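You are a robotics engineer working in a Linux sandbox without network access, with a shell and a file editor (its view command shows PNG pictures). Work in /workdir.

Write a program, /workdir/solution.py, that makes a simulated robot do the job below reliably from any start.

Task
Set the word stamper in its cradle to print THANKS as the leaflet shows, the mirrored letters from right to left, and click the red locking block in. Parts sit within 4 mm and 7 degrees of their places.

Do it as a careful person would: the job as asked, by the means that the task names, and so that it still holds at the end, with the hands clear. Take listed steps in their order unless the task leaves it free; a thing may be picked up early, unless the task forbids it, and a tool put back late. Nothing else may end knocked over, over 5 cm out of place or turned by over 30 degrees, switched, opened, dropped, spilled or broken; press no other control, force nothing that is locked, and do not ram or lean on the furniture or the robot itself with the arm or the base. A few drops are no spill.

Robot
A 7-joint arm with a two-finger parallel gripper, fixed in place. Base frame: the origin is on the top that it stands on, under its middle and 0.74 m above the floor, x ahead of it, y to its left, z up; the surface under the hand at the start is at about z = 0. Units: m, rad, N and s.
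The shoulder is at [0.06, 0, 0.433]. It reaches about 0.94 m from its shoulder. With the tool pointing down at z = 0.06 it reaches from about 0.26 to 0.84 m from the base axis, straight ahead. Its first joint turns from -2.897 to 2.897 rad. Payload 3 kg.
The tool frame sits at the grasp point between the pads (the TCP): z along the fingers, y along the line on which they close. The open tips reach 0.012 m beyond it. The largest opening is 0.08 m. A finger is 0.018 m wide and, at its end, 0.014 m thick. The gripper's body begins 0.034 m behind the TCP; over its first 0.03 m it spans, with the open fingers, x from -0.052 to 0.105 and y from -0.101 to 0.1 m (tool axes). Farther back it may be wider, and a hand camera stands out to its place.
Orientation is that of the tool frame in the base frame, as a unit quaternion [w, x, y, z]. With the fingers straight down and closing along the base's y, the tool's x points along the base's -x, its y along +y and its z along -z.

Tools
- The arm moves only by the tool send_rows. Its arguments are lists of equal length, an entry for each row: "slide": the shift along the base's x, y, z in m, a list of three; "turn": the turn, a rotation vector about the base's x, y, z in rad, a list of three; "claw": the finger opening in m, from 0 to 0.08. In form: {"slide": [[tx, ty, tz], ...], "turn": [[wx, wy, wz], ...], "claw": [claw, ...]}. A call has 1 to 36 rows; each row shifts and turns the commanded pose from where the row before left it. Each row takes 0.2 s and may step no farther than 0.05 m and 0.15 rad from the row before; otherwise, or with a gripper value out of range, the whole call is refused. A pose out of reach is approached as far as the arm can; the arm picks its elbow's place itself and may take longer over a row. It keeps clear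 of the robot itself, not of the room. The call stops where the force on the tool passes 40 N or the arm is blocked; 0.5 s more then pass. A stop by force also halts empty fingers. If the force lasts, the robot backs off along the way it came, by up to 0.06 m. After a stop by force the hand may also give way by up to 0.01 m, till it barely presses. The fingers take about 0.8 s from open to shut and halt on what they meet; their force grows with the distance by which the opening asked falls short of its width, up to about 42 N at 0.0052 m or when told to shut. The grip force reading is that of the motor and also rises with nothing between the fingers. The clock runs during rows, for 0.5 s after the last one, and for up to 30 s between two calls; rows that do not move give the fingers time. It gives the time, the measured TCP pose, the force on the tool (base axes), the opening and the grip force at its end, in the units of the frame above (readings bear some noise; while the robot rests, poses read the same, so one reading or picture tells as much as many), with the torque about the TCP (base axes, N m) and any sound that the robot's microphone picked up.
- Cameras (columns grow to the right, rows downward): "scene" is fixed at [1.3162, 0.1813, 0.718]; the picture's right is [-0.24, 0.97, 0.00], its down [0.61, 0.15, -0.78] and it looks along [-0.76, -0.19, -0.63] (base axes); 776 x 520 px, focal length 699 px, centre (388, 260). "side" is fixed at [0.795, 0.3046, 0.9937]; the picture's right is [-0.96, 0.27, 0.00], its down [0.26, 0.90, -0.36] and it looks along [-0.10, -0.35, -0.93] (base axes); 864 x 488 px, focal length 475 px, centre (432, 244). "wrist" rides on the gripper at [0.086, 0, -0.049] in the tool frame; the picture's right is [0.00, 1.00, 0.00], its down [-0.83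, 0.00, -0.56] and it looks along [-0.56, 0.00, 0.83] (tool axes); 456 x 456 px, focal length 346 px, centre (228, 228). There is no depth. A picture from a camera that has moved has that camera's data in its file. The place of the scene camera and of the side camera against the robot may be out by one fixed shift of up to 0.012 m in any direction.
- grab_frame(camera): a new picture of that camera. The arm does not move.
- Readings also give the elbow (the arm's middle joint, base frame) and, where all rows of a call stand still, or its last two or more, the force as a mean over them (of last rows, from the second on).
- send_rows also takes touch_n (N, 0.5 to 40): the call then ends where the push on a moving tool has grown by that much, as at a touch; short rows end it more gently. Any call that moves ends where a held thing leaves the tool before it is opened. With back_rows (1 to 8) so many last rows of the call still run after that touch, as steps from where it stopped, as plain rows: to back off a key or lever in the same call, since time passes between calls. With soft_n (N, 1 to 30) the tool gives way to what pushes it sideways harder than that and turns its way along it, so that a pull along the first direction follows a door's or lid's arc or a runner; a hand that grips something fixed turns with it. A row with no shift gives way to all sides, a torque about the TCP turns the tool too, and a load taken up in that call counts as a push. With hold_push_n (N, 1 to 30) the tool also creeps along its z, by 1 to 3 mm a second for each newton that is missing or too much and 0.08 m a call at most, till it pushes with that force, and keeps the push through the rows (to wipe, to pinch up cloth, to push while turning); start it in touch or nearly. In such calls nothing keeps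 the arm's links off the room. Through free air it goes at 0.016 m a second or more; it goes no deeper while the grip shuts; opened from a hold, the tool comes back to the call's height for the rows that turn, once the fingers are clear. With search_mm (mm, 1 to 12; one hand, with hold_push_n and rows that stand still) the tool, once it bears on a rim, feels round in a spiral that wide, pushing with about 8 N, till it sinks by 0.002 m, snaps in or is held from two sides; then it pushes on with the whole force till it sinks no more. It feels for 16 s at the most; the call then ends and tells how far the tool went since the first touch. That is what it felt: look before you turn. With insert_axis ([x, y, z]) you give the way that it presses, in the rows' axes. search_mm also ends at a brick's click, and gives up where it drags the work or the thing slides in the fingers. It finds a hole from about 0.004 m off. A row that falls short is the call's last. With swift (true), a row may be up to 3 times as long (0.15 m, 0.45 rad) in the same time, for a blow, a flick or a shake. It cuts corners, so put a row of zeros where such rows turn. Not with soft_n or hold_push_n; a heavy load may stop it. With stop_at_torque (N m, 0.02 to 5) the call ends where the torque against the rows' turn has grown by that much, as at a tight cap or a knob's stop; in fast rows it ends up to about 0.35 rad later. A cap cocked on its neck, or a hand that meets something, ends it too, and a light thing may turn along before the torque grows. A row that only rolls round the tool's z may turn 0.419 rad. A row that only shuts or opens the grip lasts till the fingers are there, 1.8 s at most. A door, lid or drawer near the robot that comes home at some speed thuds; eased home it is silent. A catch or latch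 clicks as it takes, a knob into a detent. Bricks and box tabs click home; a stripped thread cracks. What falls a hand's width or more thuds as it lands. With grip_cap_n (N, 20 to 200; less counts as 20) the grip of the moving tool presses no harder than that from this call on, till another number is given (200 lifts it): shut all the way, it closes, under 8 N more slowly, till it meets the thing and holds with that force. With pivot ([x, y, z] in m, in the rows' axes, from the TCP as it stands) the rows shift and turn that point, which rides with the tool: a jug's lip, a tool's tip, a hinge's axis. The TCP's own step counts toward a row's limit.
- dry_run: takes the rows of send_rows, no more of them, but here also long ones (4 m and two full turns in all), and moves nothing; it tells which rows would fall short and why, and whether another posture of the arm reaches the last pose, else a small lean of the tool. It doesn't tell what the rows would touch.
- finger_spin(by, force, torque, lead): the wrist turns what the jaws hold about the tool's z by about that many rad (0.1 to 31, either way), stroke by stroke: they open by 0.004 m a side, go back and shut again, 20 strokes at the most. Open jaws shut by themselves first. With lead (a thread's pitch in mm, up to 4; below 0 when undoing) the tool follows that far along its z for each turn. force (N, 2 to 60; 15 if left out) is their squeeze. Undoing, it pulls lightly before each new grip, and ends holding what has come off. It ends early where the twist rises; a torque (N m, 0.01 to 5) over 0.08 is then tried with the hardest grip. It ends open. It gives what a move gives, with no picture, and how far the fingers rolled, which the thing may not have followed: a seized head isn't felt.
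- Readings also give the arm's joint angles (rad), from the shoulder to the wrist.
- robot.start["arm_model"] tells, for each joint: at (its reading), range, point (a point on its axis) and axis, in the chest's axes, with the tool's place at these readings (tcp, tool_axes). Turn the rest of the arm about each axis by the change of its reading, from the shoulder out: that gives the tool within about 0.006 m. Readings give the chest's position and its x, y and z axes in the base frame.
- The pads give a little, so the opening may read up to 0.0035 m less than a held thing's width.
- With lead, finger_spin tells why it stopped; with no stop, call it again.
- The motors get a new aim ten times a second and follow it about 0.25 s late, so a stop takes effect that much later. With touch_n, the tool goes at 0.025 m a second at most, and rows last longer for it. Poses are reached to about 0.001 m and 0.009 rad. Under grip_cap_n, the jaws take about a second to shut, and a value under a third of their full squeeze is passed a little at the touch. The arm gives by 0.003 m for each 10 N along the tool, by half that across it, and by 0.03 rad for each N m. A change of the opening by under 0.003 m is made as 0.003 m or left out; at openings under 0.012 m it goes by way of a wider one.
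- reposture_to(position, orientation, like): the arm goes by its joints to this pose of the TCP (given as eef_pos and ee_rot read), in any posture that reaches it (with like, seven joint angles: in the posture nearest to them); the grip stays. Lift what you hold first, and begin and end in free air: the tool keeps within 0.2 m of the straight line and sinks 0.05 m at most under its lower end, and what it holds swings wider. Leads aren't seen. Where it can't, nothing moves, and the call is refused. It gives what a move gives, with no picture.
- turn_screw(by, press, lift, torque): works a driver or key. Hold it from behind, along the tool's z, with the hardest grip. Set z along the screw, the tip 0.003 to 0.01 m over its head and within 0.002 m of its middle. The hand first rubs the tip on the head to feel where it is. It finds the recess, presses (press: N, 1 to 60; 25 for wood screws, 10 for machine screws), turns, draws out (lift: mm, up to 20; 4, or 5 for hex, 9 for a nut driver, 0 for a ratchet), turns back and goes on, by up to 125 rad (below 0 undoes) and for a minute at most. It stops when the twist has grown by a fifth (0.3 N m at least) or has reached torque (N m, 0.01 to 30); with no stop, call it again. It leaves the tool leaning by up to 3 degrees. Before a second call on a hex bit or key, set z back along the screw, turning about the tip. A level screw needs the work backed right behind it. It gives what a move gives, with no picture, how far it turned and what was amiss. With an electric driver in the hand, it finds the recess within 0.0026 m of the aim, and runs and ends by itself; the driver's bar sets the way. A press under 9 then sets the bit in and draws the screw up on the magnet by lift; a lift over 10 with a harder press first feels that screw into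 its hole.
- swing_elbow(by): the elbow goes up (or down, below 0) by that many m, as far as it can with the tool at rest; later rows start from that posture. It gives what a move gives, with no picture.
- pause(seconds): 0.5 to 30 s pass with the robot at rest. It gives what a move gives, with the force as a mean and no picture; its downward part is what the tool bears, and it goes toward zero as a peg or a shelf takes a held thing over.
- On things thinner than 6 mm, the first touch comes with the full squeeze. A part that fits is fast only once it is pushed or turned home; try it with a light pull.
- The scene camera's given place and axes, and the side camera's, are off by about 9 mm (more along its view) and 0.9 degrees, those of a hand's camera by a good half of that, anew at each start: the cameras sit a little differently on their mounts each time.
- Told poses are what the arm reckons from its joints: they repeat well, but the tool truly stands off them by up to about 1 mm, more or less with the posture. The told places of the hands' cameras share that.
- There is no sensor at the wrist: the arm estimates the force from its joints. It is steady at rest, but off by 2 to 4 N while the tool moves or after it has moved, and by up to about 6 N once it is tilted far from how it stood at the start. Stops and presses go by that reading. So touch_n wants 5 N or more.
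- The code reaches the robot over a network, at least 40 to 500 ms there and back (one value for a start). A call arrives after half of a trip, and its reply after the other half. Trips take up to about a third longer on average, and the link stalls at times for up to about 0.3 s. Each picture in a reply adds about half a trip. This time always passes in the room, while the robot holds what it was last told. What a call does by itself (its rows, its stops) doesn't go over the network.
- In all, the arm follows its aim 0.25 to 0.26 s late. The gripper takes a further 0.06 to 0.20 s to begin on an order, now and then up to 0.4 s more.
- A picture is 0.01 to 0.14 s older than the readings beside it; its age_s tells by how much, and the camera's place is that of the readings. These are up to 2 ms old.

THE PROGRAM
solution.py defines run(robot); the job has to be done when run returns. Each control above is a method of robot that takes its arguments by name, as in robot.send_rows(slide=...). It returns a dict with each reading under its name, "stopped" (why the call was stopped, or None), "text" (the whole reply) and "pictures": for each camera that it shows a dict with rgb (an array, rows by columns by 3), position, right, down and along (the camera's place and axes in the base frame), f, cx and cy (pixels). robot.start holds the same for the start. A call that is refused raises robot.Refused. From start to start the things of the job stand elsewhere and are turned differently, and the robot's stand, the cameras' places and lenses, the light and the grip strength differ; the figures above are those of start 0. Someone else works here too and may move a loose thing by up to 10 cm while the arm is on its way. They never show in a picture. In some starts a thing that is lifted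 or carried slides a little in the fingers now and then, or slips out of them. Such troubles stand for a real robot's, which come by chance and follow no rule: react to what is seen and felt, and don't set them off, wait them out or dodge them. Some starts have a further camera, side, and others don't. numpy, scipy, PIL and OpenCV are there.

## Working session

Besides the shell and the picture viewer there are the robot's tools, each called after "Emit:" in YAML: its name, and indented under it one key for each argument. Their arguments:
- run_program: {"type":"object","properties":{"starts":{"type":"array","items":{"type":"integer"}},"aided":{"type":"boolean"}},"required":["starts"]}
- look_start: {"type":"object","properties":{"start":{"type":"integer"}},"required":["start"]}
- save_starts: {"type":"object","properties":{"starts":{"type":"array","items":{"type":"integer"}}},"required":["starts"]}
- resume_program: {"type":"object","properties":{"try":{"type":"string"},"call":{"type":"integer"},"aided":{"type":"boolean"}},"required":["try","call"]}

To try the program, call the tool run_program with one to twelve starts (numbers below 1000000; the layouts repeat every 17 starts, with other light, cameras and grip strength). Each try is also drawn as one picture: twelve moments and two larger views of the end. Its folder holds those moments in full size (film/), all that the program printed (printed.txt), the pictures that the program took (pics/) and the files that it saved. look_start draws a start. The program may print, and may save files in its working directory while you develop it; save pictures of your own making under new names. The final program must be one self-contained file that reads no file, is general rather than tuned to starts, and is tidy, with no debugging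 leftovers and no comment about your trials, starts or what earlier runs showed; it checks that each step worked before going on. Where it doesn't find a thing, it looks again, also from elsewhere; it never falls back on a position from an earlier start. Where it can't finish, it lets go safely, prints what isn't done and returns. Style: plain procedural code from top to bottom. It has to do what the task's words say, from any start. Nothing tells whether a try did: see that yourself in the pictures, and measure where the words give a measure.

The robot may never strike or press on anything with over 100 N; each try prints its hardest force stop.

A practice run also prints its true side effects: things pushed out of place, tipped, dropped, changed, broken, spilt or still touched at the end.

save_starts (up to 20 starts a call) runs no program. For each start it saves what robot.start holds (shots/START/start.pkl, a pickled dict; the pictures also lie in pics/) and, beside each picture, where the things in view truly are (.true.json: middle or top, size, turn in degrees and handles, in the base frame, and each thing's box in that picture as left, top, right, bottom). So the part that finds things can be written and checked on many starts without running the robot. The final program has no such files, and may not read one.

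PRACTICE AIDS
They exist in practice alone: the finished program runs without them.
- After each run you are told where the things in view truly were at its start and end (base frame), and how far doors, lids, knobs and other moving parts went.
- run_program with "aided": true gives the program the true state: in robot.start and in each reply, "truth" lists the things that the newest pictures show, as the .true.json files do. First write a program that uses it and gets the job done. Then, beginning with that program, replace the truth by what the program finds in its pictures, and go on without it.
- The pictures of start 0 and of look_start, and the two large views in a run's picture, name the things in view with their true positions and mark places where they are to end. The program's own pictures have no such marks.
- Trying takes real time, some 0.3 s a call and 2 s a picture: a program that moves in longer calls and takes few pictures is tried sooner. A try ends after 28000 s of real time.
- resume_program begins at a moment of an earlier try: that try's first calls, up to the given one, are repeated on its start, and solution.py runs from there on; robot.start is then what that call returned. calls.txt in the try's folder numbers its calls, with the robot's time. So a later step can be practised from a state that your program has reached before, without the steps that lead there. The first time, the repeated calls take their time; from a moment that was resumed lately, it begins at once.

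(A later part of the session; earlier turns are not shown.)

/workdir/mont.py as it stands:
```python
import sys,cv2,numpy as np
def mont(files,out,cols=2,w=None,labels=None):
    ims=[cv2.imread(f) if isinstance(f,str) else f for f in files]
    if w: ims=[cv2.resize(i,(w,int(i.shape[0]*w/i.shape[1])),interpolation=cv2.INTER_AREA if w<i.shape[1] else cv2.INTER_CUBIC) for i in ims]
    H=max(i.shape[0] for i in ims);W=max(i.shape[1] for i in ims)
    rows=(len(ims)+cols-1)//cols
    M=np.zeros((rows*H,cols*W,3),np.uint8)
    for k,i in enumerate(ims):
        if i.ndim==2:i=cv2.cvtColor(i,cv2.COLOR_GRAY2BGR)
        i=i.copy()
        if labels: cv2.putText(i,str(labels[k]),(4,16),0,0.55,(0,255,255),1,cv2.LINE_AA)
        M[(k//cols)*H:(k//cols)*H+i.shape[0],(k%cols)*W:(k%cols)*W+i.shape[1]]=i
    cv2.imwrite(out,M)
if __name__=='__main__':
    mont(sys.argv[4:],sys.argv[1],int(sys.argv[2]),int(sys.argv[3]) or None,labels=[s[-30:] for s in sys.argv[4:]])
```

```bash
cd /workdir; d=$(ls -d runs/*/ | tail -1); cut -c1-900 $d/printed.txt; python3 mont.py v/a.png 2 0 $(ls $d/pics/*scene.png | tail -2)
```

```text
err [ 0.      0.0007 -0.0008] None []
[0 0 0] 2 0 -> [-0.2 -0.3  0.1] [599.8  50.4 119.3] [0. 0. 0.] [2.2, -0.2, 1.1] 0.0304 4.8
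[0 0 0] 2 0 -> [0.  0.  0.1] [599.8  50.4 119.4] [0. 0. 0.] [2.3, -0.3, 1.3] 0.0304 5.9
[0 0 0] 2 0 -> [0. 0. 0.] [599.8  50.4 119.4] [0. 0. 0.] [2.2, -0.3, 1.1] 0.0304 7.0
[0.  0.3 0. ] 1 0 -> [ 0.   0.  -0.1] [599.8  50.4 119.3] [0. 0. 0.] [2.2, -0.1, 1.1] 0.0304 7.9
[0.  0.3 0. ] 1 0 -> [0.  0.  0.1] [599.8  50.4 119.4] [0. 0. 0.] [2.3, -0.3, 1.0] 0.0304 8.9
[0.  0.3 0. ] 1 0 -> [ 0.   0.  -0.1] [599.8  50.4 119.3] [0. 0. 0.] [2.2, -0.3, 1.1] 0.0304 9.8
[0.  0.3 0. ] 1 0 -> [-0.3  1.7  0. ] [599.5  52.1 119.3] [0. 0. 0.] [0.6, -1.2, 1.5] 0.0304 10.7
[0.  0.3 0. ] 1 0 -> [ 0.  -0.1  0. ] [599.5  52.  119.3] [0. 0. 0.] [0.6, -1.0, 1.6] 0.0304 11.7
[ 0.  -0.3  0. ] 1 2 -> [0. 0. 0.] [599.5  52.  119.3] [0. 0. 0.] [0.6, -1.1, 1.6] 0.0304 13.1
[ 0.  -0.3  0. ] 1 2 -> [0. 0. 0.] [599.5  52.  119.3] [0. 0. 0.] [0.6, -1.1, 1.6] 0.0304 14.4
[ 0.  -0.3  0. ] 1 2 -> [ 0.4 -1.7 -0.1] [599.9  50.3 119.2] [0. 0. 0.] [1.3, -0.9, 1.9] 0.0304 15.7
[ 0.  -0.3  0. ] 1 2 -> [0.  0.  0.1] [599.9  50.3 119.3] [0. 0. 0.] [1.2, -0.9, 1.8] 0.0304 17.1
[ 0.  -0.3  0. ] 1 2 -> [ 0.   0.  -0.1] [599.9  50.3 119.2] [0. 0. 0.] [1.2, -0.9, 1.9] 0.0304 18.4
[0.5 0.  0. ] 1 2 -> [0. 0. 0.] [599.9  50.3 119.2] [0. 0. 0.] [1.2, -0.8, 1.9] 0.0304 19.7
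[0.5 0.  0. ] 1 2 -> [ 1.  -0.2  0.2] [600.9  50.1 119.4] [0. 0. 0.] [2.1, -0.9, 1.3] 0.0304 21.1
[0.5 0.  0. ] 1 2 -> [0. 0. 0.] [600.9  50.1 119.4] [0. 0. 0.] [2.1, -0.9, 1.3] 0.0304 22.4
[0.5 0.  0. ] 1 2 -> [0.7 0.4 0. ] [601.6  50.5 119.4] [0. 0. 0.] [2.4, -0.2, 0.9] 0.0304 23.7
[  0.   0. -10.] 3 2 -> [ 0.1  0.  -9.8] [601.7  50.5 109.6] [0. 0. 0.] [-0.2, -1.4, 3.1] 0.0304 25.4
[  0.   0. -10.] 3 2 -> [-0.2 -0.6 -9.6] [601.5  49.9 100. ] [0. 0. 0.] [2.5, -0.3, 0.7] 0.0304 27.1
[  0.   0. -10.] 3 2 -> [ 0.3  0.1 -9.9] [601.8  50.   90.1] [0. 0. 0.] [1.4, -1.0, 1.2] 0.0304 28.9
[  0.   0. -10.] 3 2 -> [ -0.2   0.  -10.4] [601.6  50.   79.7] [ 0.    -0.002  0.   ] [0.5, -0.7, 1.2] 0.0304 30.6
[ 0.  0. 10.] 3 0 -> [-0.4  0.3 10.3] [601.2  50.3  90. ] [ 0.    -0.002  0.   ] [1.5, -0.5, 1.0] 0.0304 31.9
[ 0.  0. 10.] 3 0 -> [ 0.3 -0.1 10. ] [601.5  50.2 100. ] [ 0.    -0.002  0.   ] [1.0, -1.1, 1.6] 0.0304 33.2
[ 0.  0. 10.] 3 0 -> [0.2 0.2 9.7] [601.7  50.4 109.7] [ 0.    -0.002  0.   ] [0.1, -0.5, -0.5] 0.0304 34.6
[ 0.  0. 10.] 3 0 -> [-0.1 -0.2  9.7] [601.6  50.2 119.4] [0. 0. 0.] [1.9, -0.4, 1.7] 0.0304 35.9
[  0.   0. -10.] 5 0 -> [ 0.2  0.3 -9.5] [601.8  50.5 109.9] [0. 0. 0.] [2.5, -0.3, 0.9] 0.0304 37.6
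[  0.   0. -10.] 5 0 -> [ -0.4  -0.1 -10.2] [601.4  50.4  99.7] [0. 0. 0.] [0.3, -1.9, 0.8] 0.0304 39.4
[  0.   0. -10.] 5 0 -> [ 0.3  0.  -9.7] [601.7  50.4  90. ] [0. 0. 0.] [0.6, -1.6, 1.7] 0.0304 41.1
[0 0 0] 1 0 -> [0.  0.1 0. ] [601.7  50.5  90. ] [0. 0. 0.] [0.6, -1.6, 1.7] 0.0304 42.0
[0 0 0] 1 0 -> [ 0.2 -0.1  0.1] [601.9  50.4  90.1] [0.006 0.008 0.   ] [-0.1, -1.1, 1.4] 0.0304 42.9
[0 0 0] 1 0 -> [0.  0.3 0. ] [601.9  50.7  90.1] [-0.002  0.01   0.   ] [1.6, -0.4, 0.6] 0.0304 43.9
[ 0.  0. 30.] 2 0 -> [-0.7 -0.6 29.9] [601.2  50.1 120. ] [-0.004  0.01   0.   ] [1.0, 0.0, 2.0] 0.0304 45.1
time: 45.1
eef_pos: [0.6012, 0.0501, 0.12]
ee_rot: [-0.005, 0.0, 1.0, -0.002]
wrist_force: [1.0, 0.0, 2.0]
ft_torque: [-0.04, 0.11, 0.06]
opening: 0.0304
grasp_force: 0.0
joint angles: [0.442, 0.602, -0.304, 2.178, 0.419, 0.426, -0.201]
elbow: [0.2911, 0.0821, 0.649]
joints allow a turn about the tool's z of: [2.618, -4.363]
chest position: [0.0001, -0.0001, 0.4331]
chest axes: [[1.0, 0.0, 0.0], [0.0, 1.0, 0.0], [0.0, 0.0, 1.0]] ['stopped', 'text', 'time', 'eef_pos', 'ee_rot', 'wrist_force', 'ft_torque', 'opening', 'grasp_force', 'joint angles', 'elbow', "joints allow a turn about the tool's z of", 'chest position', 'chest axes', 'truth', 'pictures']
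{'stopped': None, 'text': 'every row is in reach', 'every row is in reach': '', 'truth': [{'name': 'stamper channel', 'centre': [0.772, 0.176, 0.022], 'size': [0.154, 0.033, 0.044], 'yaw': 178.0, 'tilt': 0, 'foot_top_z': [0.0, 0.044]}, {'name': 'letter t block', 'centre': [0.363, -0.032, 0.014], 'size': [0.02, 0.024, 0.028], 'yaw': 15.0, 'tilt': 0, 'foot_top_z': [0.0, 0.029]}, {'name': 'letter h block', 'centre': [0.462, -0.012, 0.014], 'size': [0.02, 0.024, 0.028], 'yaw': 44.0, 'tilt': 0, 'foot_top_z': [0.0, 0.029]}, {'name': 'letter a block', 'centre': [0.75, 0.029, 0.014], 'size': [0.02, 0.024, 0.028], 'yaw': -73.0, 'tilt': 0, 'foot_top_z': [0.0, 0.029]}, {'name': 'letter n block', 'centre': [0.482, 0.098, 0.014], 'size': [0.02, 0.024, 0.028], 'yaw': 180.0, 'tilt': 0, 'foot_top_z': [0.0, 0.029]}, {'name': 'letter k block', 'centre': [0.542, 0.122, 0.014], 'size': [0.02, 0.024, 0.028],
{'stopped': None, 'text': 'would fall short: row 1 (row 1: the arm is stretched; short by 0.049 m and 0.0 rad; no clear posture reaches the last pose from here)', 'would fall short': 'row 1 (row 1: the arm is stretched; short by 0.049 m and 0.0 rad; no clear posture reaches the last pose from here)', 'truth': [{'name': 'stamper channel', 'centre': [0.772, 0.176, 0.022], 'size': [0.154, 0.033, 0.044], 'yaw': 178.0, 'tilt': 0, 'foot_top_z': [0.0, 0.044]}, {'name': 'letter t block', 'centre': [0.363, -0.032, 0.014], 'size': [0.02, 0.024, 0.028], 'yaw': 15.0, 'tilt': 0, 'foot_top_z': [0.0, 0.029]}, {'name': 'letter h block', 'centre': [0.462, -0.012, 0.014], 'size': [0.02, 0.024, 0.028], 'yaw': 44.0, 'tilt': 0, 'foot_top_z': [0.0, 0.029]}, {'name': 'letter a block', 'centre': [0.75, 0.029, 0.014], 'size': [0.02, 0.024, 0.028], 'yaw': -73.0, 'tilt': 0, 'foot_top_z': [0.0, 0.029]}, {'name': 'l
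{'stopped': None, 'text': 'every row is in reach', 'every row is in reach': '', 'truth': [{'name': 'stamper channel', 'centre': [0.772, 0.176, 0.022], 'size': [0.154, 0.033, 0.044], 'yaw': 178.0, 'tilt': 0, 'foot_top_z': [0.0, 0.044]}, {'name': 'letter t block', 'centre': [0.363, -0.032, 0.014], 'size': [0.02, 0.024, 0.028], 'yaw': 15.0, 'tilt': 0, 'foot_top_z': [0.0, 0.029]}, {'name': 'letter h block', 'centre': [0.462, -0.012, 0.014], 'size': [0.02, 0.024, 0.028], 'yaw': 44.0, 'tilt': 0, 'foot_top_z': [0.0, 0.029]}, {'name': 'letter a block', 'centre': [0.75, 0.029, 0.014], 'size': [0.02, 0.024, 0.028], 'yaw': -73.0, 'tilt': 0, 'foot_top_z': [0.0, 0.029]}, {'name': 'letter n block', 'centre': [0.482, 0.098, 0.014], 'size': [0.02, 0.024, 0.028], 'yaw': 180.0, 'tilt': 0, 'foot_top_z': [0.0, 0.029]}, {'name': 'letter k block', 'centre': [0.542, 0.122, 0.014], 'size': [0.02, 0.024, 0.028],
{'stopped': None, 'text': 'every row is in reach', 'every row is in reach': '', 'truth': [{'name': 'stamper channel', 'centre': [0.772, 0.176, 0.022], 'size': [0.154, 0.033, 0.044], 'yaw': 178.0, 'tilt': 0, 'foot_top_z': [0.0, 0.044]}, {'name': 'letter t block', 'centre': [0.363, -0.032, 0.014], 'size': [0.02, 0.024, 0.028], 'yaw': 15.0, 'tilt': 0, 'foot_top_z': [0.0, 0.029]}, {'name': 'letter h block', 'centre': [0.462, -0.012, 0.014], 'size': [0.02, 0.024, 0.028], 'yaw': 44.0, 'tilt': 0, 'foot_top_z': [0.0, 0.029]}, {'name': 'letter a block', 'centre': [0.75, 0.029, 0.014], 'size': [0.02, 0.024, 0.028], 'yaw': -73.0, 'tilt': 0, 'foot_top_z': [0.0, 0.029]}, {'name': 'letter n block', 'centre': [0.482, 0.098, 0.014], 'size': [0.02, 0.024, 0.028], 'yaw': 180.0, 'tilt': 0, 'foot_top_z': [0.0, 0.029]}, {'name': 'letter k block', 'centre': [0.542, 0.122, 0.014], 'size': [0.02, 0.024, 0.028],
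{'stopped': None, 'text': 'every row is in reach', 'every row is in reach': '', 'truth': [{'name': 'stamper channel', 'centre': [0.772, 0.176, 0.022], 'size': [0.154, 0.033, 0.044], 'yaw': 178.0, 'tilt': 0, 'foot_top_z': [0.0, 0.044]}, {'name': 'letter t block', 'centre': [0.363, -0.032, 0.014], 'size': [0.02, 0.024, 0.028], 'yaw': 15.0, 'tilt': 0, 'foot_top_z': [0.0, 0.029]}, {'name': 'letter h block', 'centre': [0.462, -0.012, 0.014], 'size': [0.02, 0.024, 0.028], 'yaw': 44.0, 'tilt': 0, 'foot_top_z': [0.0, 0.029]}, {'name': 'letter a block', 'centre': [0.75, 0.029, 0.014], 'size': [0.02, 0.024, 0.028], 'yaw': -73.0, 'tilt': 0, 'foot_top_z': [0.0, 0.029]}, {'name': 'letter n block', 'centre': [0.482, 0.098, 0.014], 'size': [0.02, 0.024, 0.028], 'yaw': 180.0, 'tilt': 0, 'foot_top_z': [0.0, 0.029]}, {'name': 'letter k block', 'centre': [0.542, 0.122, 0.014], 'size': [0.02, 0.024, 0.028],
[0.7316 0.3781 1.3215] [-0.0483 -0.2061 -0.9773] [-0.9737  0.228   0.    ]
[0.1676 0.3274 0.8532] [ 0.533  -0.2668 -0.8029] [-0.4476 -0.8942  0.    ]
err [-0.0004  0.0002 -0.0003] None []
{'p': array([0.3855, 0.2183, 0.4737]), 'R': array([[-4.46874375e-01, -5.34031916e-01, -7.17713874e-01],
       [-8.94596648e-01,  2.66440027e-01,  3.58756949e-01],
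       [-3.59956805e-04,  8.02383714e-01, -5.96808383e-01]])}
err [-0.0003 -0.0001 -0.0005] None []
{'p': array([0.3856, 0.218 , 0.4735]), 'R': array([[-0.53207529,  0.44919115, -0.71772083],
       [ 0.27078507,  0.89342825,  0.35841514],
       [ 0.80222898, -0.00364425, -0.59700535]])}
```

View /workdir/v/a.png

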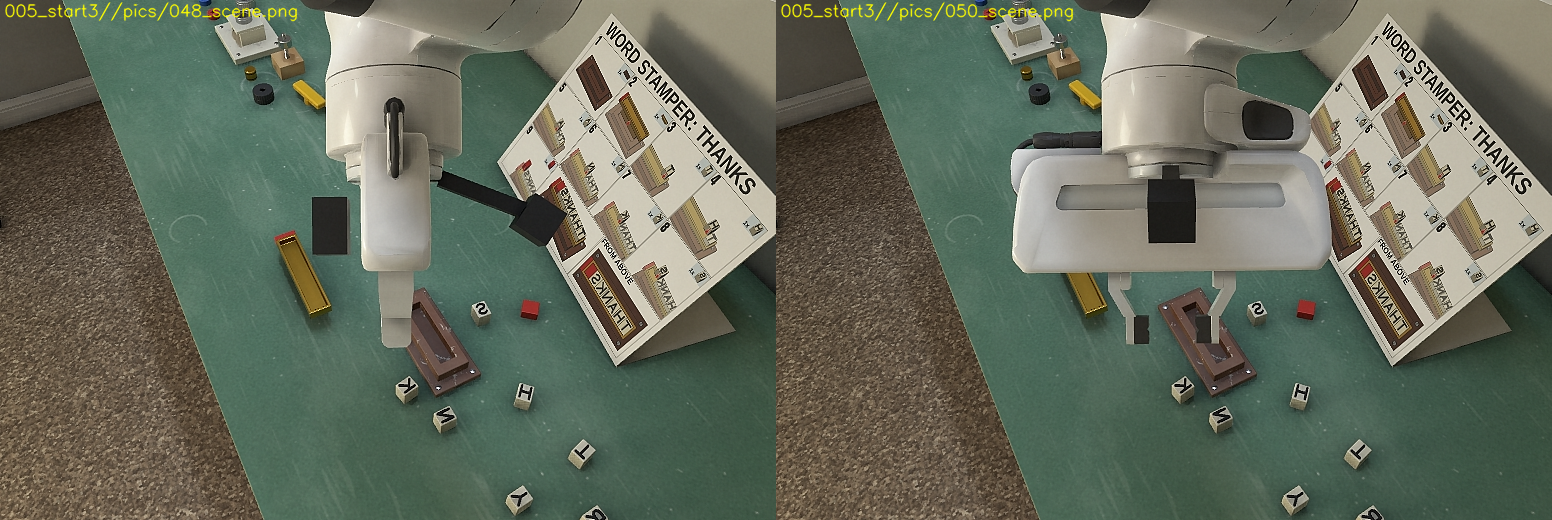

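```bash
cd /workdir; mkdir -p src; cat > src/a_geom.py <<'E'
import itertools
from types import SimpleNamespace

import cv2
import numpy as np
from scipy import ndimage
from scipy.spatial.transform import Rotation

MM = 0.001
DEG = np.pi / 180
UP = np.array([0.0, 0.0, 1.0])


# ---------------------------------------------------------------- geometry

def rigid(turn=(0, 0, 0), shift=(0, 0, 0)):
    """A 4 x 4 pose from a rotation vector or matrix and a shift."""
    pose = np.eye(4)
    pose[:3, :3] = turn if np.ndim(turn) == 2 else Rotation.from_rotvec(turn).as_matrix()
    pose[:3, 3] = shift
    return pose


def shifted(x=0.0, y=0.0, z=0.0):
    return rigid(shift=(x, y, z))


def flat(x, y, yaw, z=0.0):
    return rigid((0, 0, yaw), (x, y, z))


def inv(pose):
    return rigid(pose[:3, :3].T, -pose[:3, :3].T @ pose[:3, 3])


def apply(pose, points):
    return np.asarray(points, float) @ pose[:3, :3].T + pose[:3, 3]


def rotvec(pose):
    return Rotation.from_matrix(pose[:3, :3]).as_rotvec()


def angle_between(a, b):
    return np.linalg.norm(rotvec(inv(a) @ b))


def distance(a, b):
    return np.linalg.norm(a[:3, 3] - b[:3, 3])


def heading(pose):
    return np.arctan2(pose[1, 0], pose[0, 0])


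def wrap(angle, middle=0.0):
    return (angle - middle + np.pi) % (2 * np.pi) - np.pi + middle


def box(x, y, z):
    """Low and high corner, in m, from extents in mm; one number stands for plus and minus that much."""
    return np.array([e if np.ndim(e) else (-e, e) for e in (x, y, z)], float).T * MM


def corners(part):
    return np.array(list(itertools.product(*part.T)))


def solids(pose, parts):
    """Boxes of a thing at a pose, as middles, axes and half sizes."""
    parts = np.array(parts)
    return apply(pose, parts.mean(1)), np.repeat(pose[None, :3, :3], len(parts), 0), (parts[:, 1] - parts[:, 0]) / 2


def joined(groups):
    return tuple(np.concatenate(column) for column in zip(*groups))


def gap(first, second):
    """The least clearance between two sets of boxes, by separating axes; below 0 they overlap."""
    (c1, r1, h1), (c2, r2, h2) = first, second
    i, j = np.indices((len(c1), len(c2))).reshape(2, -1)
    a, b = r1[i].transpose(0, 2, 1), r2[j].transpose(0, 2, 1)
    axes = np.concatenate([a, b, np.cross(a[:, :, None], b[:, None]).reshape(-1, 9, 3)], 1)
    length = np.linalg.norm(axes, axis=2)
    apart = (np.abs(axes @ (c2[j] - c1[i])[:, :, None]) - np.abs(axes @ r1[i]) @ h1[i][:, :, None]
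             - np.abs(axes @ r2[j]) @ h2[j][:, :, None])[:, :, 0]
    return np.where(length > 1e-3, apart / np.maximum(length, 1e-3), -1).max(1).min()
E
cat > collect.py <<'E'
import json
DOWN = rigid((0, np.pi, 0))
CAMERA = rigid(np.array([[0, -0.8265, -0.5629], [1, 0, 0], [0, -0.5629, 0.8265]]), (0.086, 0, -0.049))
CAMERA = rigid(Rotation.from_matrix(CAMERA[:3,:3]).as_matrix(), CAMERA[:3,3])
def tool_pose(r):
    return rigid(Rotation.from_quat(np.roll(r['ee_rot'], -1)).as_matrix(), r['eef_pos'])
def polar(pose):
    x,y,z = pose[:3,3]-[0.06,0,0]
    az=np.arctan2(y,x)
    L=flat(0,0,-az)@pose@inv(DOWN)
    ax=np.cross(UP,L[:3,2]); s=np.linalg.norm(ax)
    tilt=ax/max(s,1e-9)*np.arctan2(s,L[2,2])
    return np.array([az,np.hypot(x,y),z,tilt[0],tilt[1],wrap(heading(rigid(-tilt)@L),0.785)])
def unpolar(q):
    return flat(0.06,0,q[0])@rigid((q[3],q[4],0),(q[1],0,q[2]))@flat(0,0,q[5])@DOWN
def go(st,goal,claw=0.08):
    a,b=polar(st.aim),polar(goal)
    n=int(max(1,np.ceil(distance(st.aim,goal)/0.03),np.ceil(np.linalg.norm((a-b)[[0,3,4,5]])/0.1)))
    P=[st.aim]+[unpolar(a+(b-a)*t) for t in np.linspace(0,1,n+1)[1:]]
    sl=[list(q[:3,3]-p[:3,3]) for p,q in zip(P,P[1:])];tu=[list(rotvec(q@inv(p))) for p,q in zip(P,P[1:])]
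    for i in range(0,n,36):
        r=st.robot.send_rows(slide=sl[i:i+36],turn=tu[i:i+36],claw=[claw]*len(sl[i:i+36]))
    m=tool_pose(r); st.aim=goal
    if r['stopped'] or distance(m,goal)>0.002 or angle_between(m,goal)>0.02:
        st.aim=m; print('short',r['stopped'],distance(m,goal),angle_between(m,goal),np.round(b,2),r['text'][:200])
def view(p,dist,phi,off):
    az=np.arctan2(p[1],p[0]-0.06)
    R=flat(0,0,az+phi)@rigid((0,0.598-off,0))@DOWN
    C=R@CAMERA
    R[:3,3]=np.array(p)-C[:3,2]*dist-C[:3,3]
    return R
def run(robot):
    st=SimpleNamespace(robot=robot,aim=tool_pose(robot.start))
    T={t['name']:t for t in robot.start['truth']}
    log=[]
    def snap(tag):
        f=robot.grab_frame(camera='wrist'); log.append(tag)
        for t in f.get('truth',[]): T[t['name']]=t
    sc=robot.start['pictures']['scene']; aim=sc['position']-sc['along']*sc['position'][2]/sc['along'][2]
    az=np.arctan2(aim[1],aim[0]-0.06); print('aim',aim,np.degrees(az))
    u=st.aim.copy();u[2,3]=0.42;go(st,u)
    def at(r,da=0): return [0.06+r*np.cos(az+da),r*np.sin(az+da),0]
    go(st,view(at(0.52),0.6,0,0.15));snap('wide')
    cr=T.get('stamper cradle')
    if cr: az=np.arctan2(cr['centre'][1],cr['centre'][0]-0.06)
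    print('az',np.degrees(az))
    go(st,view(at(0.40),0.42,0,0.1));snap('near')
    go(st,view(at(0.70),0.42,0,0.25));snap('far')
    cr=T.get('stamper cradle')
    if cr:
        c=np.array(cr['centre'])
        for d,phi,off in [(0.2,0,0.0),(0.19,0,0.6),(0.19,np.pi/2,0.6),(0.19,np.pi,0.6),(0.2,np.pi,0.1),(0.19,np.pi/2,0.3)]:
            go(st,view(c,d,phi,off));snap('cal')
    for n in sorted(T):
        if 'block' in n or 'channel' in n:
            c=np.array(T[n]['centre']);r=np.hypot(c[0]-0.06,c[1])
            if r>0.86: continue
            L=T.get('stamper leaflet')
            u=st.aim.copy();u[2,3]=max(u[2,3],0.15);go(st,u)
            if n.split()[1] in 'thanks' and len(n.split()[1])==1 and (int(c[0]*1000)%2) and r>0.36 and r<0.7: g=view(c+[0,0,0.013],0.16,0,0.0)
            elif r<0.36: g=view(c+[0,0,0.013],0.17,np.pi,0.6)
            else: g=view(c+[0,0,0.013],0.2 if 'chan' in n else 0.17,0,0.6 if r<0.76 else 0.9)
            u=g.copy();u[2,3]=max(u[2,3],0.15);go(st,u);go(st,g);snap(n)
    json.dump(dict(log=log,truth=T),open('log.json','w'))
E
cat src/a_geom.py collect.py > solution.py
```

```text
(no output)
```

Emit:
run_program:
  starts: [2,8,13]
  aided: true

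```text
start 2: the program ran to its end; ended at 86 s after 63 calls; force stops 0; side effects: none; picture: runs/006_start2/film.png
truly, at the start (base frame, m): stamper channel middle [0.413, 0.595, 0.022], turned 104.0 degrees; letter t block middle [0.34, 0.286, 0.014], turned 103.0 degrees; letter h block middle [0.34, 0.423, 0.014], turned 165.0 degrees; letter a block middle [0.568, 0.514, 0.014], turned -66.0 degrees; letter n block middle [0.352, 0.108, 0.014], turned -51.0 degrees; letter k block middle [0.307, 0.376, 0.014], turned 169.0 degrees; letter s block middle [0.395, 0.26, 0.014], turned -82.0 degrees; locking block middle [0.621, 0.374, 0.008], turned -72.0 degrees; stamper cradle middle [0.456, 0.393, 0.015], turned -135.0 degrees; stamper leaflet middle [0.648, 0.172, 0.133], turned -133.0 degrees; letter y block middle [0.269, 0.226, 0.014], turned 50.0 degrees; letter r block middle [0.272, 0.138, 0.014], turned -130.0 degrees; letter e block middle [0.668, 0.52, 0.014], turned -135.0 degrees
truly, at the end (base frame, m): stamper channel middle [0.413, 0.595, 0.022], turned 104.0 degrees; letter t block middle [0.34, 0.286, 0.014], turned 103.0 degrees; letter h block middle [0.34, 0.423, 0.014], turned 165.0 degrees; letter a block middle [0.568, 0.514, 0.014], turned -66.0 degrees; letter n block middle [0.352, 0.108, 0.014], turned -51.0 degrees; letter k block middle [0.307, 0.376, 0.014], turned 169.0 degrees; letter s block middle [0.395, 0.26, 0.014], turned -82.0 degrees; locking block middle [0.621, 0.374, 0.008], turned -72.0 degrees; stamper cradle middle [0.456, 0.393, 0.015], turned -135.0 degrees; letter y block middle [0.269, 0.226, 0.014], turned 50.0 degrees; letter r block middle [0.272, 0.138, 0.014], turned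 -130.0 degrees; stamper leaflet middle [0.648, 0.172, 0.133], turned -133.0 degrees; letter e block middle [0.668, 0.52, 0.014], turned -135.0 degrees
.4
eef_pos: [0.2804, 0.1446, 0.1518]
ee_rot: [-0.002, 0.959, 0.284, -0.002]
wrist_force: [0.7, 1.0, 0.8]
ft_torque: [-0.07, 0.1, 0.0]
opening: 0.08
grasp_force: 0.0
joint angles: [1.148, 0.358
short None 0.14329403468036758 2.1307684726769525 [ 0.66  0.47  0.15  0.    0.6  -0.  ] time: 62.1
eef_pos: [0.3283, 0.1851, 0.1489]
ee_rot: [0.063, 0.978, -0.188, -0.065]
wrist_force: [-0.5, 0.1, 0.8]
ft_torque: [0.0, 0.02, 0.18]
opening: 0.08
grasp_force: 0.1
joint angles: [0.84, 0.548
short None 0.14990606982953342 2.0891376657195617 [ 0.66  0.47  0.1   0.    0.6  -0.  ] time: 62.9
eef_pos: [0.329, 0.1865, 0.1467]
ee_rot: [0.065, 0.974, -0.209, -0.065]
wrist_force: [1.8, -0.6, 2.3]
ft_torque: [-0.08, 0.21, 0.23]
opening: 0.08
grasp_force: 0.1
joint angles: [0.85, 0.56
short None 0.012949203125497957 0.2195476914884609 [ 0.8   0.39  0.15  0.   -0.   -0.  ] time: 68.3
eef_pos: [0.3333, 0.2662, 0.1477]
ee_rot: [-0.007, -0.486, 0.874, 0.0]
wrist_force: [1.4, 2.9, 0.5]
ft_torque: [-0.32, 0.3, 0.17]
opening: 0.08
grasp_force: 0.1
joint angles: [1.312, 0.63, 
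short None 0.03243260846466698 0.009798869344112275 [ 0.8   0.39  0.15  0.   -0.   -0.  ] time: 70.4
eef_pos: [0.3329, 0.2775, 0.1176]
ee_rot: [0.005, -0.388, 0.921, 0.003]
wrist_force: [2.0, 0.2, 1.4]
ft_torque: [-0.14, 0.17, 0.03]
opening: 0.08
grasp_force: 0.1
joint angles: [1.393, 0.74
short None 0.2335251467130409 2.1121342328149626 [ 0.59  0.66  0.15 -0.   -0.   -0.  ] time: 82.5
eef_pos: [0.3896, 0.2998, 0.1487]
ee_rot: [-0.003, 0.976, -0.219, 0.002]
wrist_force: [1.8, -1.8, 1.7]
ft_torque: [0.03, 0.34, 0.22]
opening: 0.08
grasp_force: 0.1
joint angles: [0.911, 0.6
short None 0.2256882860433572 2.000607325363673 [ 0.59  0.66  0.11 -0.   -0.   -0.  ] time: 83.5
eef_pos: [0.3994, 0.3033, 0.1464]
ee_rot: [-0.009, 0.962, -0.273, 0.004]
wrist_force: [3.2, 0.5, 1.9]
ft_torque: [-0.35, 0.47, 0.05]
opening: 0.08
grasp_force: 0.1
joint angles: [0.922, 0.6
short None 0.2624536076846438 1.51800779941504 [ 1.04  0.67  0.15 -0.   -0.   -0.  ] time: 85.0
eef_pos: [0.4, 0.3095, 0.1485]
ee_rot: [-0.014, 0.957, -0.29, 0.006]
wrist_force: [1.2, 1.3, 1.4]
ft_torque: [-0.4, 0.23, 0.12]
opening: 0.08
grasp_force: 0.1
joint angles: [0.908, 0.672, -
short None 0.251683659771091 1.4360647893050251 [ 1.04  0.67  0.15 -0.   -0.   -0.  ] time: 86.0
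eef_pos: [0.4015, 0.3203, 0.147]
ee_rot: [-0.02, 0.944, -0.329, 0.009]
wrist_force: [0.6, 0.8, 0.0]
ft_torque: [-0.19, 0.0, 0.12]
opening: 0.08
grasp_force: 0.1
joint angles: [0.939, 0.689,

start 8: the program ran to its end; ended at 100 s after 63 calls; force stops 0; side effects: none; picture: runs/006_start8/film.png
truly, at the start (base frame, m): stamper channel middle [0.854, -0.043, 0.022], turned -135.0 degrees; letter t block middle [0.388, -0.219, 0.014], turned -109.0 degrees; letter h block middle [0.472, 0.039, 0.014], turned 157.0 degrees; letter a block middle [0.755, -0.148, 0.014], turned -150.0 degrees; letter n block middle [0.479, -0.176, 0.014], turned 159.0 degrees; letter k block middle [0.555, 0.026, 0.014], turned -169.0 degrees; letter s block middle [0.624, -0.172, 0.014], turned -160.0 degrees; locking block middle [0.705, -0.237, 0.008], turned 124.0 degrees; letter y block middle [0.35, -0.08, 0.014], turned 5.0 degrees; stamper cradle middle [0.6, -0.095, 0.015], turned -180.0 degrees; letter r block middle [0.29, -0.145, 0.014], turned -175.0 degrees; stamper leaflet middle [0.58, -0.397, 0.133], turned 172.0 degrees
truly, at the end (base frame, m): stamper channel middle [0.854, -0.043, 0.022], turned -135.0 degrees; letter t block middle [0.388, -0.219, 0.014], turned -109.0 degrees; letter h block middle [0.472, 0.039, 0.014], turned 157.0 degrees; letter a block middle [0.755, -0.148, 0.014], turned -150.0 degrees; letter n block middle [0.479, -0.176, 0.014], turned 159.0 degrees; letter k block middle [0.555, 0.026, 0.014], turned -169.0 degrees; letter s block middle [0.624, -0.172, 0.014], turned -160.0 degrees; locking block middle [0.705, -0.237, 0.008], turned 124.0 degrees; letter e block middle [0.84, -0.155, 0.014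], turned -180.0 degrees; stamper cradle middle [0.6, -0.095, 0.015], turned -180.0 degrees; tee handle middle [1.165, -0.15, 0.012], turned -168.0 degrees; stamper leaflet middle [0.58, -0.397, 0.133], turned 172.0 degrees; barrel cap middle [1.215, -0.075, 0.011], turned -180.0 degrees
aim [ 0.56533691 -0.03780925  0.        ] -4.27889136991358
az -9.977712620150575
short None 0.002061122824346155 0.005233079476202953 [-0.05  0.74  0.15 -0.   -0.3  -0.  ] time: 98.5
eef_pos: [0.7949, -0.0382, 0.1511]
ee_rot: [0.15, 0.025, 0.988, -0.006]
wrist_force: [1.2, -1.3, 3.0]
ft_torque: [0.08, 0.13, 0.13]
opening: 0.08
grasp_force: 0.1
joint angles: [0.41, 0.96,

start 13: the program ran to its end; ended at 120 s after 63 calls; force stops 0; side effects: none; picture: runs/006_start13/film.png
truly, at the start (base frame, m): stamper channel middle [0.876, 0.131, 0.022], turned -39.0 degrees; letter t block middle [0.583, -0.187, 0.014], turned -99.0 degrees; letter h block middle [0.692, 0.079, 0.014], turned 106.0 degrees; letter a block middle [0.788, -0.109, 0.014], turned -69.0 degrees; letter n block middle [0.536, -0.209, 0.014], turned -38.0 degrees; letter k block middle [0.443, -0.007, 0.014], turned 107.0 degrees; letter s block middle [0.635, 0.028, 0.014], turned -11.0 degrees; locking block middle [0.666, -0.194, 0.008], turned -50.0 degrees; stamper cradle middle [0.65, -0.045, 0.015], turned 180.0 degrees; letter y block middle [0.4, -0.03, 0.014], turned 5.0 degrees; letter r block middle [0.34, -0.095, 0.014], turned -175.0 degrees
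truly, at the end (base frame, m): stamper channel middle [0.876, 0.131, 0.022], turned -39.0 degrees; letter t block middle [0.583, -0.187, 0.014], turned -99.0 degrees; letter h block middle [0.692, 0.079, 0.014], turned 106.0 degrees; letter a block middle [0.788, -0.109, 0.014], turned -69.0 degrees; letter n block middle [0.536, -0.209, 0.014], turned -38.0 degrees; letter k block middle [0.443, -0.007, 0.014], turned 107.0 degrees; letter s block middle [0.635, 0.028, 0.014], turned -11.0 degrees; locking block middle [0.666, -0.194, 0.008], turned -50.0 degrees; stamper cradle middle [0.65, -0.045, 0.015], turned 180.0 degrees; letter e block middle [0.89, -0.105, 0.014], turned 180.0 degrees
aim [ 0.92157981 -0.10216357  0.        ] -6.762386711809627
az -4.361572645020595
short None 0.002152996046647888 0.003752706528690691 [-0.13  0.8   0.15 -0.   -0.3  -0.  ] time: 44.5
eef_pos: [0.8528, -0.0994, 0.1516]
ee_rot: [0.149, 0.062, 0.987, -0.008]
wrist_force: [-0.3, -0.4, -0.8]
ft_torque: [-0.05, -0.18, -0.11]
opening: 0.08
grasp_force: 0.0
joint angles: [-0.43
```

```bash
cd /workdir; grep -A7 -m2 short runs/006_start2/printed.txt | cut -c1-200; cat runs/006_start2/calls.txt | sed -n 30,50p; cat runs/006_start2/log.json | cut -c1-400; python3 mont.py v/a.png 3 0 runs/006_start2/film/0[4-9]*
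```

```text
short None 0.0023218607887853624 0.0048603577710011475 [ 0.79  0.71  0.15 -0.   -0.   -0.  ] time: 31.3
eef_pos: [0.5609, 0.5077, 0.1522]
ee_rot: [0.001, -0.385, 0.923, -0.002]
wrist_force: [0.4, 0.9, 0.5]
ft_torque: [-0.06, 0.12, 0.04]
opening: 0.08
grasp_force: 0.1
joint angles: [0.604, 0.8
short None 0.0021922525174260057 0.004403006977089876 [ 0.71  0.76  0.15  0.   -0.3  -0.  ] time: 36.6
eef_pos: [0.6403, 0.4952, 0.1481]
ee_rot: [0.14, -0.342, 0.927, 0.054]
wrist_force: [0.6, 0.6, -1.4]
ft_torque: [-0.04, 0.21, 0.06]
opening: 0.08
grasp_force: 0.1
joint angles: [0.553, 0.94
30 40.3 s send_rows
31 40.4 s grab_frame
32 41.4 s send_rows
33 43.3 s send_rows
34 44.3 s send_rows
35 44.3 s grab_frame
36 45.3 s send_rows
37 52.4 s send_rows
38 53.4 s send_rows
39 53.4 s grab_frame
40 54.4 s send_rows
41 56.0 s send_rows
42 57.0 s send_rows
43 57.0 s grab_frame
44 59.4 s send_rows
45 62.1 s send_rows
46 62.9 s send_rows
47 63.0 s grab_frame
48 63.7 s send_rows
49 68.3 s send_rows
50 69.6 s send_rows
{"log": ["wide", "near", "far", "cal", "cal", "cal", "cal", "cal", "cal", "letter a block", "letter e block", "letter h block", "letter k block", "letter n block", "letter r block", "letter s block", "letter t block", "letter y block", "locking block", "stamper channel"], "truth": {"stamper channel": {"name": "stamper channel", "centre": [0.413, 0.595, 0.022], "size": [0.154, 0.033, 0.044], "yaw":
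```

View /workdir/runs/006_start2/film.png

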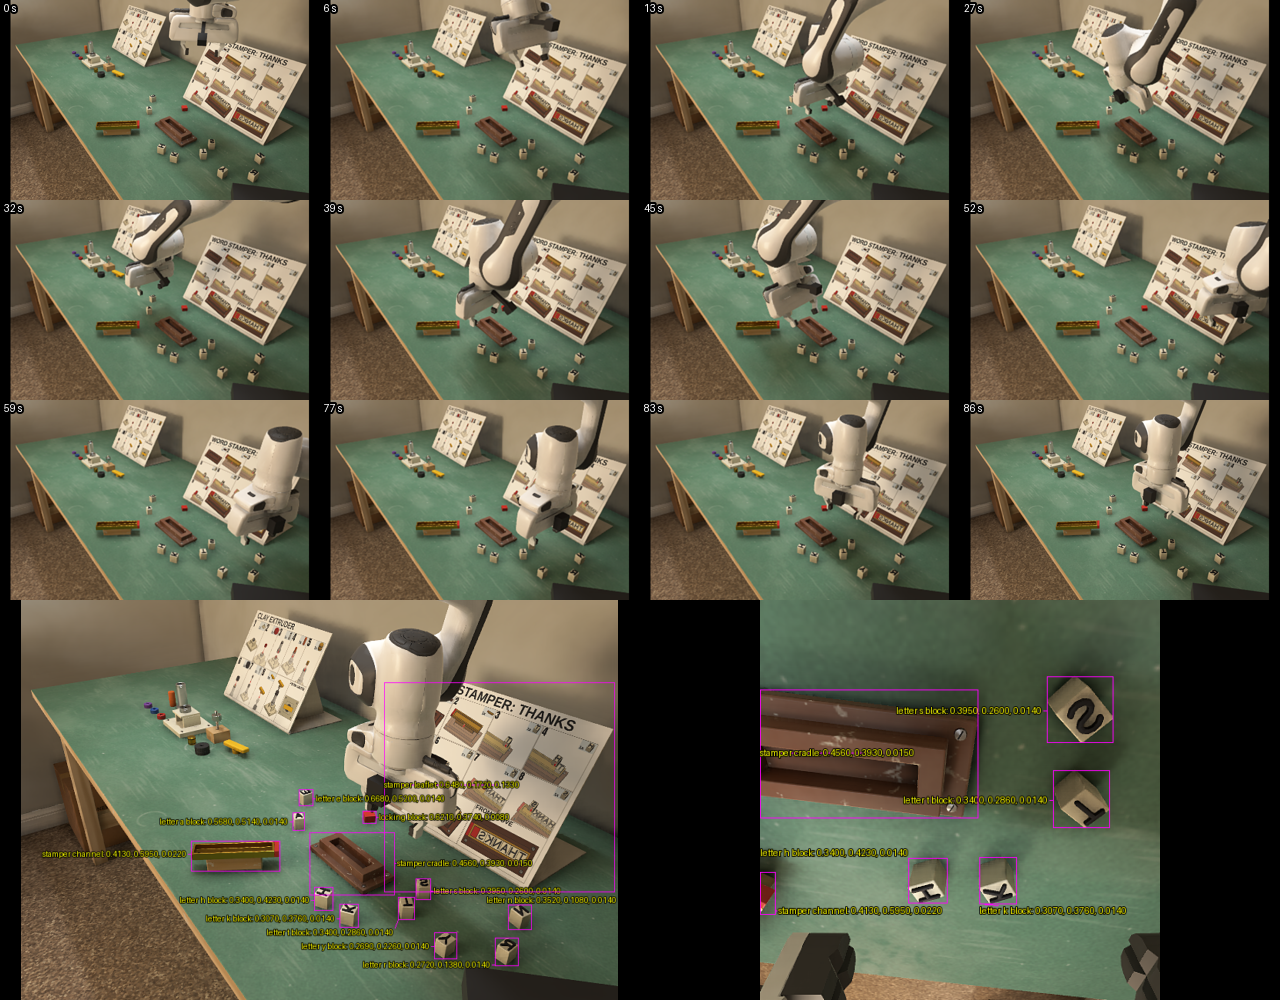

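```bash
cd /workdir; python3 - <<'E'
s=open('collect.py').read()
s=s[:s.index('def run(robot)')]
open('base0.py','w').write(s)
s+='''
def dry(st,goals):
    P=[st.aim]
    for g in goals:
        a,b=polar(P[-1]),polar(g);n=int(max(1,np.ceil(np.linalg.norm((a-b)[[0,3,4,5]])/0.3)))
        P+=[unpolar(a+(b-a)*t) for t in np.linspace(0,1,n+1)[1:]]
    sl=[list(q[:3,3]-p[:3,3]) for p,q in zip(P,P[1:])];tu=[list(rotvec(q@inv(p))) for p,q in zip(P,P[1:])]
    return st.robot.dry_run(slide=sl,turn=tu,claw=[0.04]*len(sl))['text']
def run(robot):
    st=SimpleNamespace(robot=robot,aim=tool_pose(robot.start))
    out=open('o.txt','w')
    go(st,unpolar([0.9,0.45,0.3,0,0,0]))
    for r in (0.24,0.28,0.33,0.38,0.45,0.55):
      for z in (0.025,0.15):
        for phi in (-110,-60,0,60,120,180,205):
            t=dry(st,[unpolar([0.9,0.45,0.2,0,0,phi*DEG]),unpolar([0.9,r,0.15,0,0,phi*DEG]),unpolar([0.9,r,z,0,0,phi*DEG])])
            if 'every' not in t: print(r,z,phi,t[:260],file=out)
    for g in ([0.9,0.45,0.15,0,0,0],[0.9,0.3,0.15,0,0,3.14],[0.9,0.3,0.1,0,0,3.14],[0.9,0.47,0.15,0,0.6,0],[0.9,0.47,0.15,0,0.6,0],[0.9,0.39,0.15,0,0.0,0]):
        print(g,dry(st,[unpolar(g)])[:300],file=out)
        go(st,unpolar(g)); print(robot.pause(seconds=0.5)['joint angles'],file=out)
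    out.close()
'''
open('solution.py','w').write(open('src/a_geom.py').read()+s.replace(",r['text'][:200]",",r['text'][-420:]"))
E
```

```text
(no output)
```

Emit:
run_program:
  starts: [2]

```text
start 2: the program ran to its end; ended at 32 s after 103 calls; force stops 0; side effects: none; picture: runs/007_start2/film.png
truly, at the start (base frame, m): stamper channel middle [0.413, 0.595, 0.022], turned 104.0 degrees; letter t block middle [0.34, 0.286, 0.014], turned 103.0 degrees; letter h block middle [0.34, 0.423, 0.014], turned 165.0 degrees; letter a block middle [0.568, 0.514, 0.014], turned -66.0 degrees; letter n block middle [0.352, 0.108, 0.014], turned -51.0 degrees; letter k block middle [0.307, 0.376, 0.014], turned 169.0 degrees; letter s block middle [0.395, 0.26, 0.014], turned -82.0 degrees; locking block middle [0.621, 0.374, 0.008], turned -72.0 degrees; stamper cradle middle [0.456, 0.393, 0.015], turned -135.0 degrees; stamper leaflet middle [0.648, 0.172, 0.133], turned -133.0 degrees; letter y block middle [0.269, 0.226, 0.014], turned 50.0 degrees; letter r block middle [0.272, 0.138, 0.014], turned -130.0 degrees; letter e block middle [0.668, 0.52, 0.014], turned -135.0 degrees
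truly, at the end (base frame, m): stamper channel middle [0.413, 0.595, 0.022], turned 104.0 degrees; letter t block middle [0.34, 0.286, 0.014], turned 103.0 degrees; letter h block middle [0.34, 0.423, 0.014], turned 165.0 degrees; letter a block middle [0.568, 0.514, 0.014], turned -66.0 degrees; letter n block middle [0.352, 0.108, 0.014], turned -51.0 degrees; letter k block middle [0.307, 0.376, 0.014], turned 169.0 degrees; letter s block middle [0.395, 0.26, 0.014], turned -82.0 degrees; locking block middle [0.621, 0.374, 0.008], turned -72.0 degrees; letter y block middle [0.269, 0.226, 0.014], turned 50.0 degrees; letter r block middle [0.272, 0.138, 0.014], turned -130.0 degrees; stamper cradle middle [0.456, 0.393, 0.015], turned -135.0 degrees; stamper leaflet middle [0.648, 0.172, 0.133], turned -133.0 degrees; letter e block middle [0.668, 0.52, 0.014], turned -135.0 degrees
short None 0.00211123652787625 0.006391696409438965 [ 0.9   0.47  0.15 -0.    0.6  -0.  ] ef_pos: [0.3523, 0.368, 0.1521]
ee_rot: [-0.265, -0.414, 0.861, -0.131]
wrist_force: [0.2, -0.1, 2.2]
ft_torque: [0.1, 0.16, 0.15]
opening: 0.08
grasp_force: 0.1
joint angles: [0.712, 0.583, 0.194, 2.009, -0.115, 1.166, 0.089]
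elbow: [0.2319, 0.17, 0.6519]
joints allow a turn about the tool's z of: [2.793, -4.363]
chest position: [0.0001, -0.0001, 0.433]
chest axes: [[1.0, 0.0, 0.0], [0.0, 1.0, 0.0], [0.0, 0.0, 1.0]]
```

```bash
cd /workdir; d=$(ls -d runs/*/ | tail -1); cut -c1-250 $d/o.txt
```

```text
0.24 0.025 -110 would fall short: row 9 (row 9: the arm would meet the robot's body; short by 0.046 m and 0.0 rad; no clear posture reaches the last pose from here; it does with the tool turned by [-0.279, 0.454, 0.0] rad about the base axes)
0.24 0.025 -60 would fall short: row 6 (row 6: the arm would meet the robot's body; short by 0.03 m and 0.0 rad; no clear posture reaches the last pose from here; it does with the tool turned by [-0.314, 0.419, 0.0] rad about the base axes)
0.24 0.025 0 would fall short: row 3 (row 3: the arm would meet the robot's body; short by 0.04 m and 0.0 rad; no clear posture reaches the last pose from here; it does with the tool turned by [-0.209, 0.157, 0.0] rad about the base axes)
0.24 0.025 60 would fall short: row 6 (row 6: the arm would meet the robot's body; short by 0.06 m and 0.0 rad; no clear posture reaches the last pose from here)
0.24 0.025 180 would fall short: row 12, 13 (row 12: joint 4 at its end (1 is at the shoulder); short by 0.053 m and 0.0 rad; no clear posture reaches the last pose from here; it does with the tool turned by [-0.262, -0.035, 0.0] rad about the base a
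0.24 0.025 205 would fall short: row 13, 14 (row 13: joint 4 at its end (1 is at the shoulder); short by 0.054 m and 0.0 rad; no clear posture reaches the last pose from here)
0.24 0.15 180 would fall short: row 12, 13 (row 12: joint 4 at its end (1 is at the shoulder); short by 0.053 m and 0.0 rad; another posture of the arm reaches the last pose)
0.24 0.15 205 would fall short: row 13, 14 (row 13: joint 4 at its end (1 is at the shoulder); short by 0.054 m and 0.0 rad; another posture of the arm reaches the last pose)
0.28 0.025 -110 would fall short: row 9 (row 9: the arm would meet the robot's body; short by 0.043 m and 0.0 rad; no clear posture reaches the last pose from here; it does with the tool turned by [-0.14, 0.227, 0.0] rad about the base axes)
0.28 0.025 60 would fall short: row 6 (row 6: the arm would meet the robot's body; short by 0.044 m and 0.0 rad; no clear posture reaches the last pose from here; it does with the tool turned by [-0.105, 0.244, 0.0] rad about the base axes)
[0.9, 0.45, 0.15, 0, 0, 0] every row is in reach
[0.791, 0.33, 0.089, 2.545, -0.113, 0.269, 0.087]
[0.9, 0.3, 0.15, 0, 0, 3.14] every row is in reach
[0.094, 0.164, 0.555, 2.934, -0.892, 0.11, -2.508]
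[0.9, 0.3, 0.1, 0, 0, 3.14] every row is in reach
[0.401, 0.41, 0.18, 2.737, -1.571, 0.07, -1.904]
[0.9, 0.47, 0.15, 0, 0.6, 0] every row is in reach
[0.71, 0.583, 0.194, 2.009, -0.115, 1.166, 0.087]
[0.9, 0.47, 0.15, 0, 0.6, 0] every row is in reach
[0.705, 0.59, 0.197, 2.004, -0.108, 1.162, 0.077]
[0.9, 0.39, 0.15, 0, 0.0, 0] every row is in reach
[0.689, 0.246, 0.161, 2.726, -0.204, 0.175, 0.143]
```

```bash
cd /workdir; python3 - <<'E'
s=open('collect.py').read()
s=s.replace("def go(st,goal,claw=0.08):","""OUT=open('o.txt','w')
def dry(st,goals):
    P=[st.aim]
    for g in goals:
        a,b=polar(P[-1]),polar(g);n=int(max(1,np.ceil(np.linalg.norm((a-b)[[0,3,4,5]])/0.3)))
        P+=[unpolar(a+(b-a)*t) for t in np.linspace(0,1,n+1)[1:]]
    sl=[list(q[:3,3]-p[:3,3]) for p,q in zip(P,P[1:])];tu=[list(rotvec(q@inv(p))) for p,q in zip(P,P[1:])]
    return st.robot.dry_run(slide=sl,turn=tu,claw=[0.04]*len(sl))['text']
def go(st,goal,claw=0.08):
    dr=dry(st,[goal])""")
s=s.replace("    m=tool_pose(r); st.aim=goal\n","    m=tool_pose(r); st.aim=goal\n    print(np.round(b,2),r['joint angles'],round(distance(m,goal),3),dr[:170] if 'every' not in dr else '', r['text'].split('time:')[0],[k for k in r][14:],file=OUT,flush=True)\n")
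s=s.replace("st.aim=m; print('short'","st.aim=m; ('short'")
s=s.replace("f=robot.grab_frame(camera='wrist'); log","f={}; log")
s=s.replace("    json.dump","""    for like in ([0.9,0.3,0,2.4,0,0.5,0],):
        r0=robot.pause(seconds=0.5);g=unpolar([0.9,0.5,0.25,0,0,0])
        r=robot.reposture_to(position=list(g[:3,3]),orientation=list(np.roll(Rotation.from_matrix(g[:3,:3]).as_quat(),1)),like=like)
        print(r0['time'],r['text'],file=OUT,flush=True)
    json.dump""")
open('solution.py','w').write(open('src/a_geom.py').read()+s)
E
```

```text
(no output)
```

Emit:
run_program:
  starts: [2]
  aided: true

```text
start 2: the program ran to its end; ended at 95 s after 88 calls; force stops 0; side effects: none; picture: runs/008_start2/film.png
truly, at the start (base frame, m): stamper channel middle [0.413, 0.595, 0.022], turned 104.0 degrees; letter t block middle [0.34, 0.286, 0.014], turned 103.0 degrees; letter h block middle [0.34, 0.423, 0.014], turned 165.0 degrees; letter a block middle [0.568, 0.514, 0.014], turned -66.0 degrees; letter n block middle [0.352, 0.108, 0.014], turned -51.0 degrees; letter k block middle [0.307, 0.376, 0.014], turned 169.0 degrees; letter s block middle [0.395, 0.26, 0.014], turned -82.0 degrees; locking block middle [0.621, 0.374, 0.008], turned -72.0 degrees; stamper cradle middle [0.456, 0.393, 0.015], turned -135.0 degrees; stamper leaflet middle [0.648, 0.172, 0.133], turned -133.0 degrees; letter y block middle [0.269, 0.226, 0.014], turned 50.0 degrees; letter r block middle [0.272, 0.138, 0.014], turned -130.0 degrees; letter e block middle [0.668, 0.52, 0.014], turned -135.0 degrees
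truly, at the end (base frame, m): stamper channel middle [0.413, 0.595, 0.022], turned 104.0 degrees; letter t block middle [0.34, 0.286, 0.014], turned 103.0 degrees; letter h block middle [0.34, 0.423, 0.014], turned 165.0 degrees; letter a block middle [0.568, 0.514, 0.014], turned -66.0 degrees; letter n block middle [0.352, 0.108, 0.014], turned -51.0 degrees; letter k block middle [0.307, 0.376, 0.014], turned 169.0 degrees; letter s block middle [0.395, 0.26, 0.014], turned -82.0 degrees; locking block middle [0.621, 0.374, 0.008], turned -72.0 degrees; stamper cradle middle [0.456, 0.393, 0.015], turned -135.0 degrees; letter y block middle [0.269, 0.226, 0.014], turned 50.0 degrees; letter r block middle [0.272, 0.138, 0.014], turned -130.0 degrees; stamper leaflet middle [0.648, 0.172, 0.133], turned -133.0 degrees; letter e block middle [0.668, 0.52, 0.014], turned -135.0 degrees
aim [0.68806973 0.50574836 0.        ] 38.84249038476182
az 44.78214637490284
```

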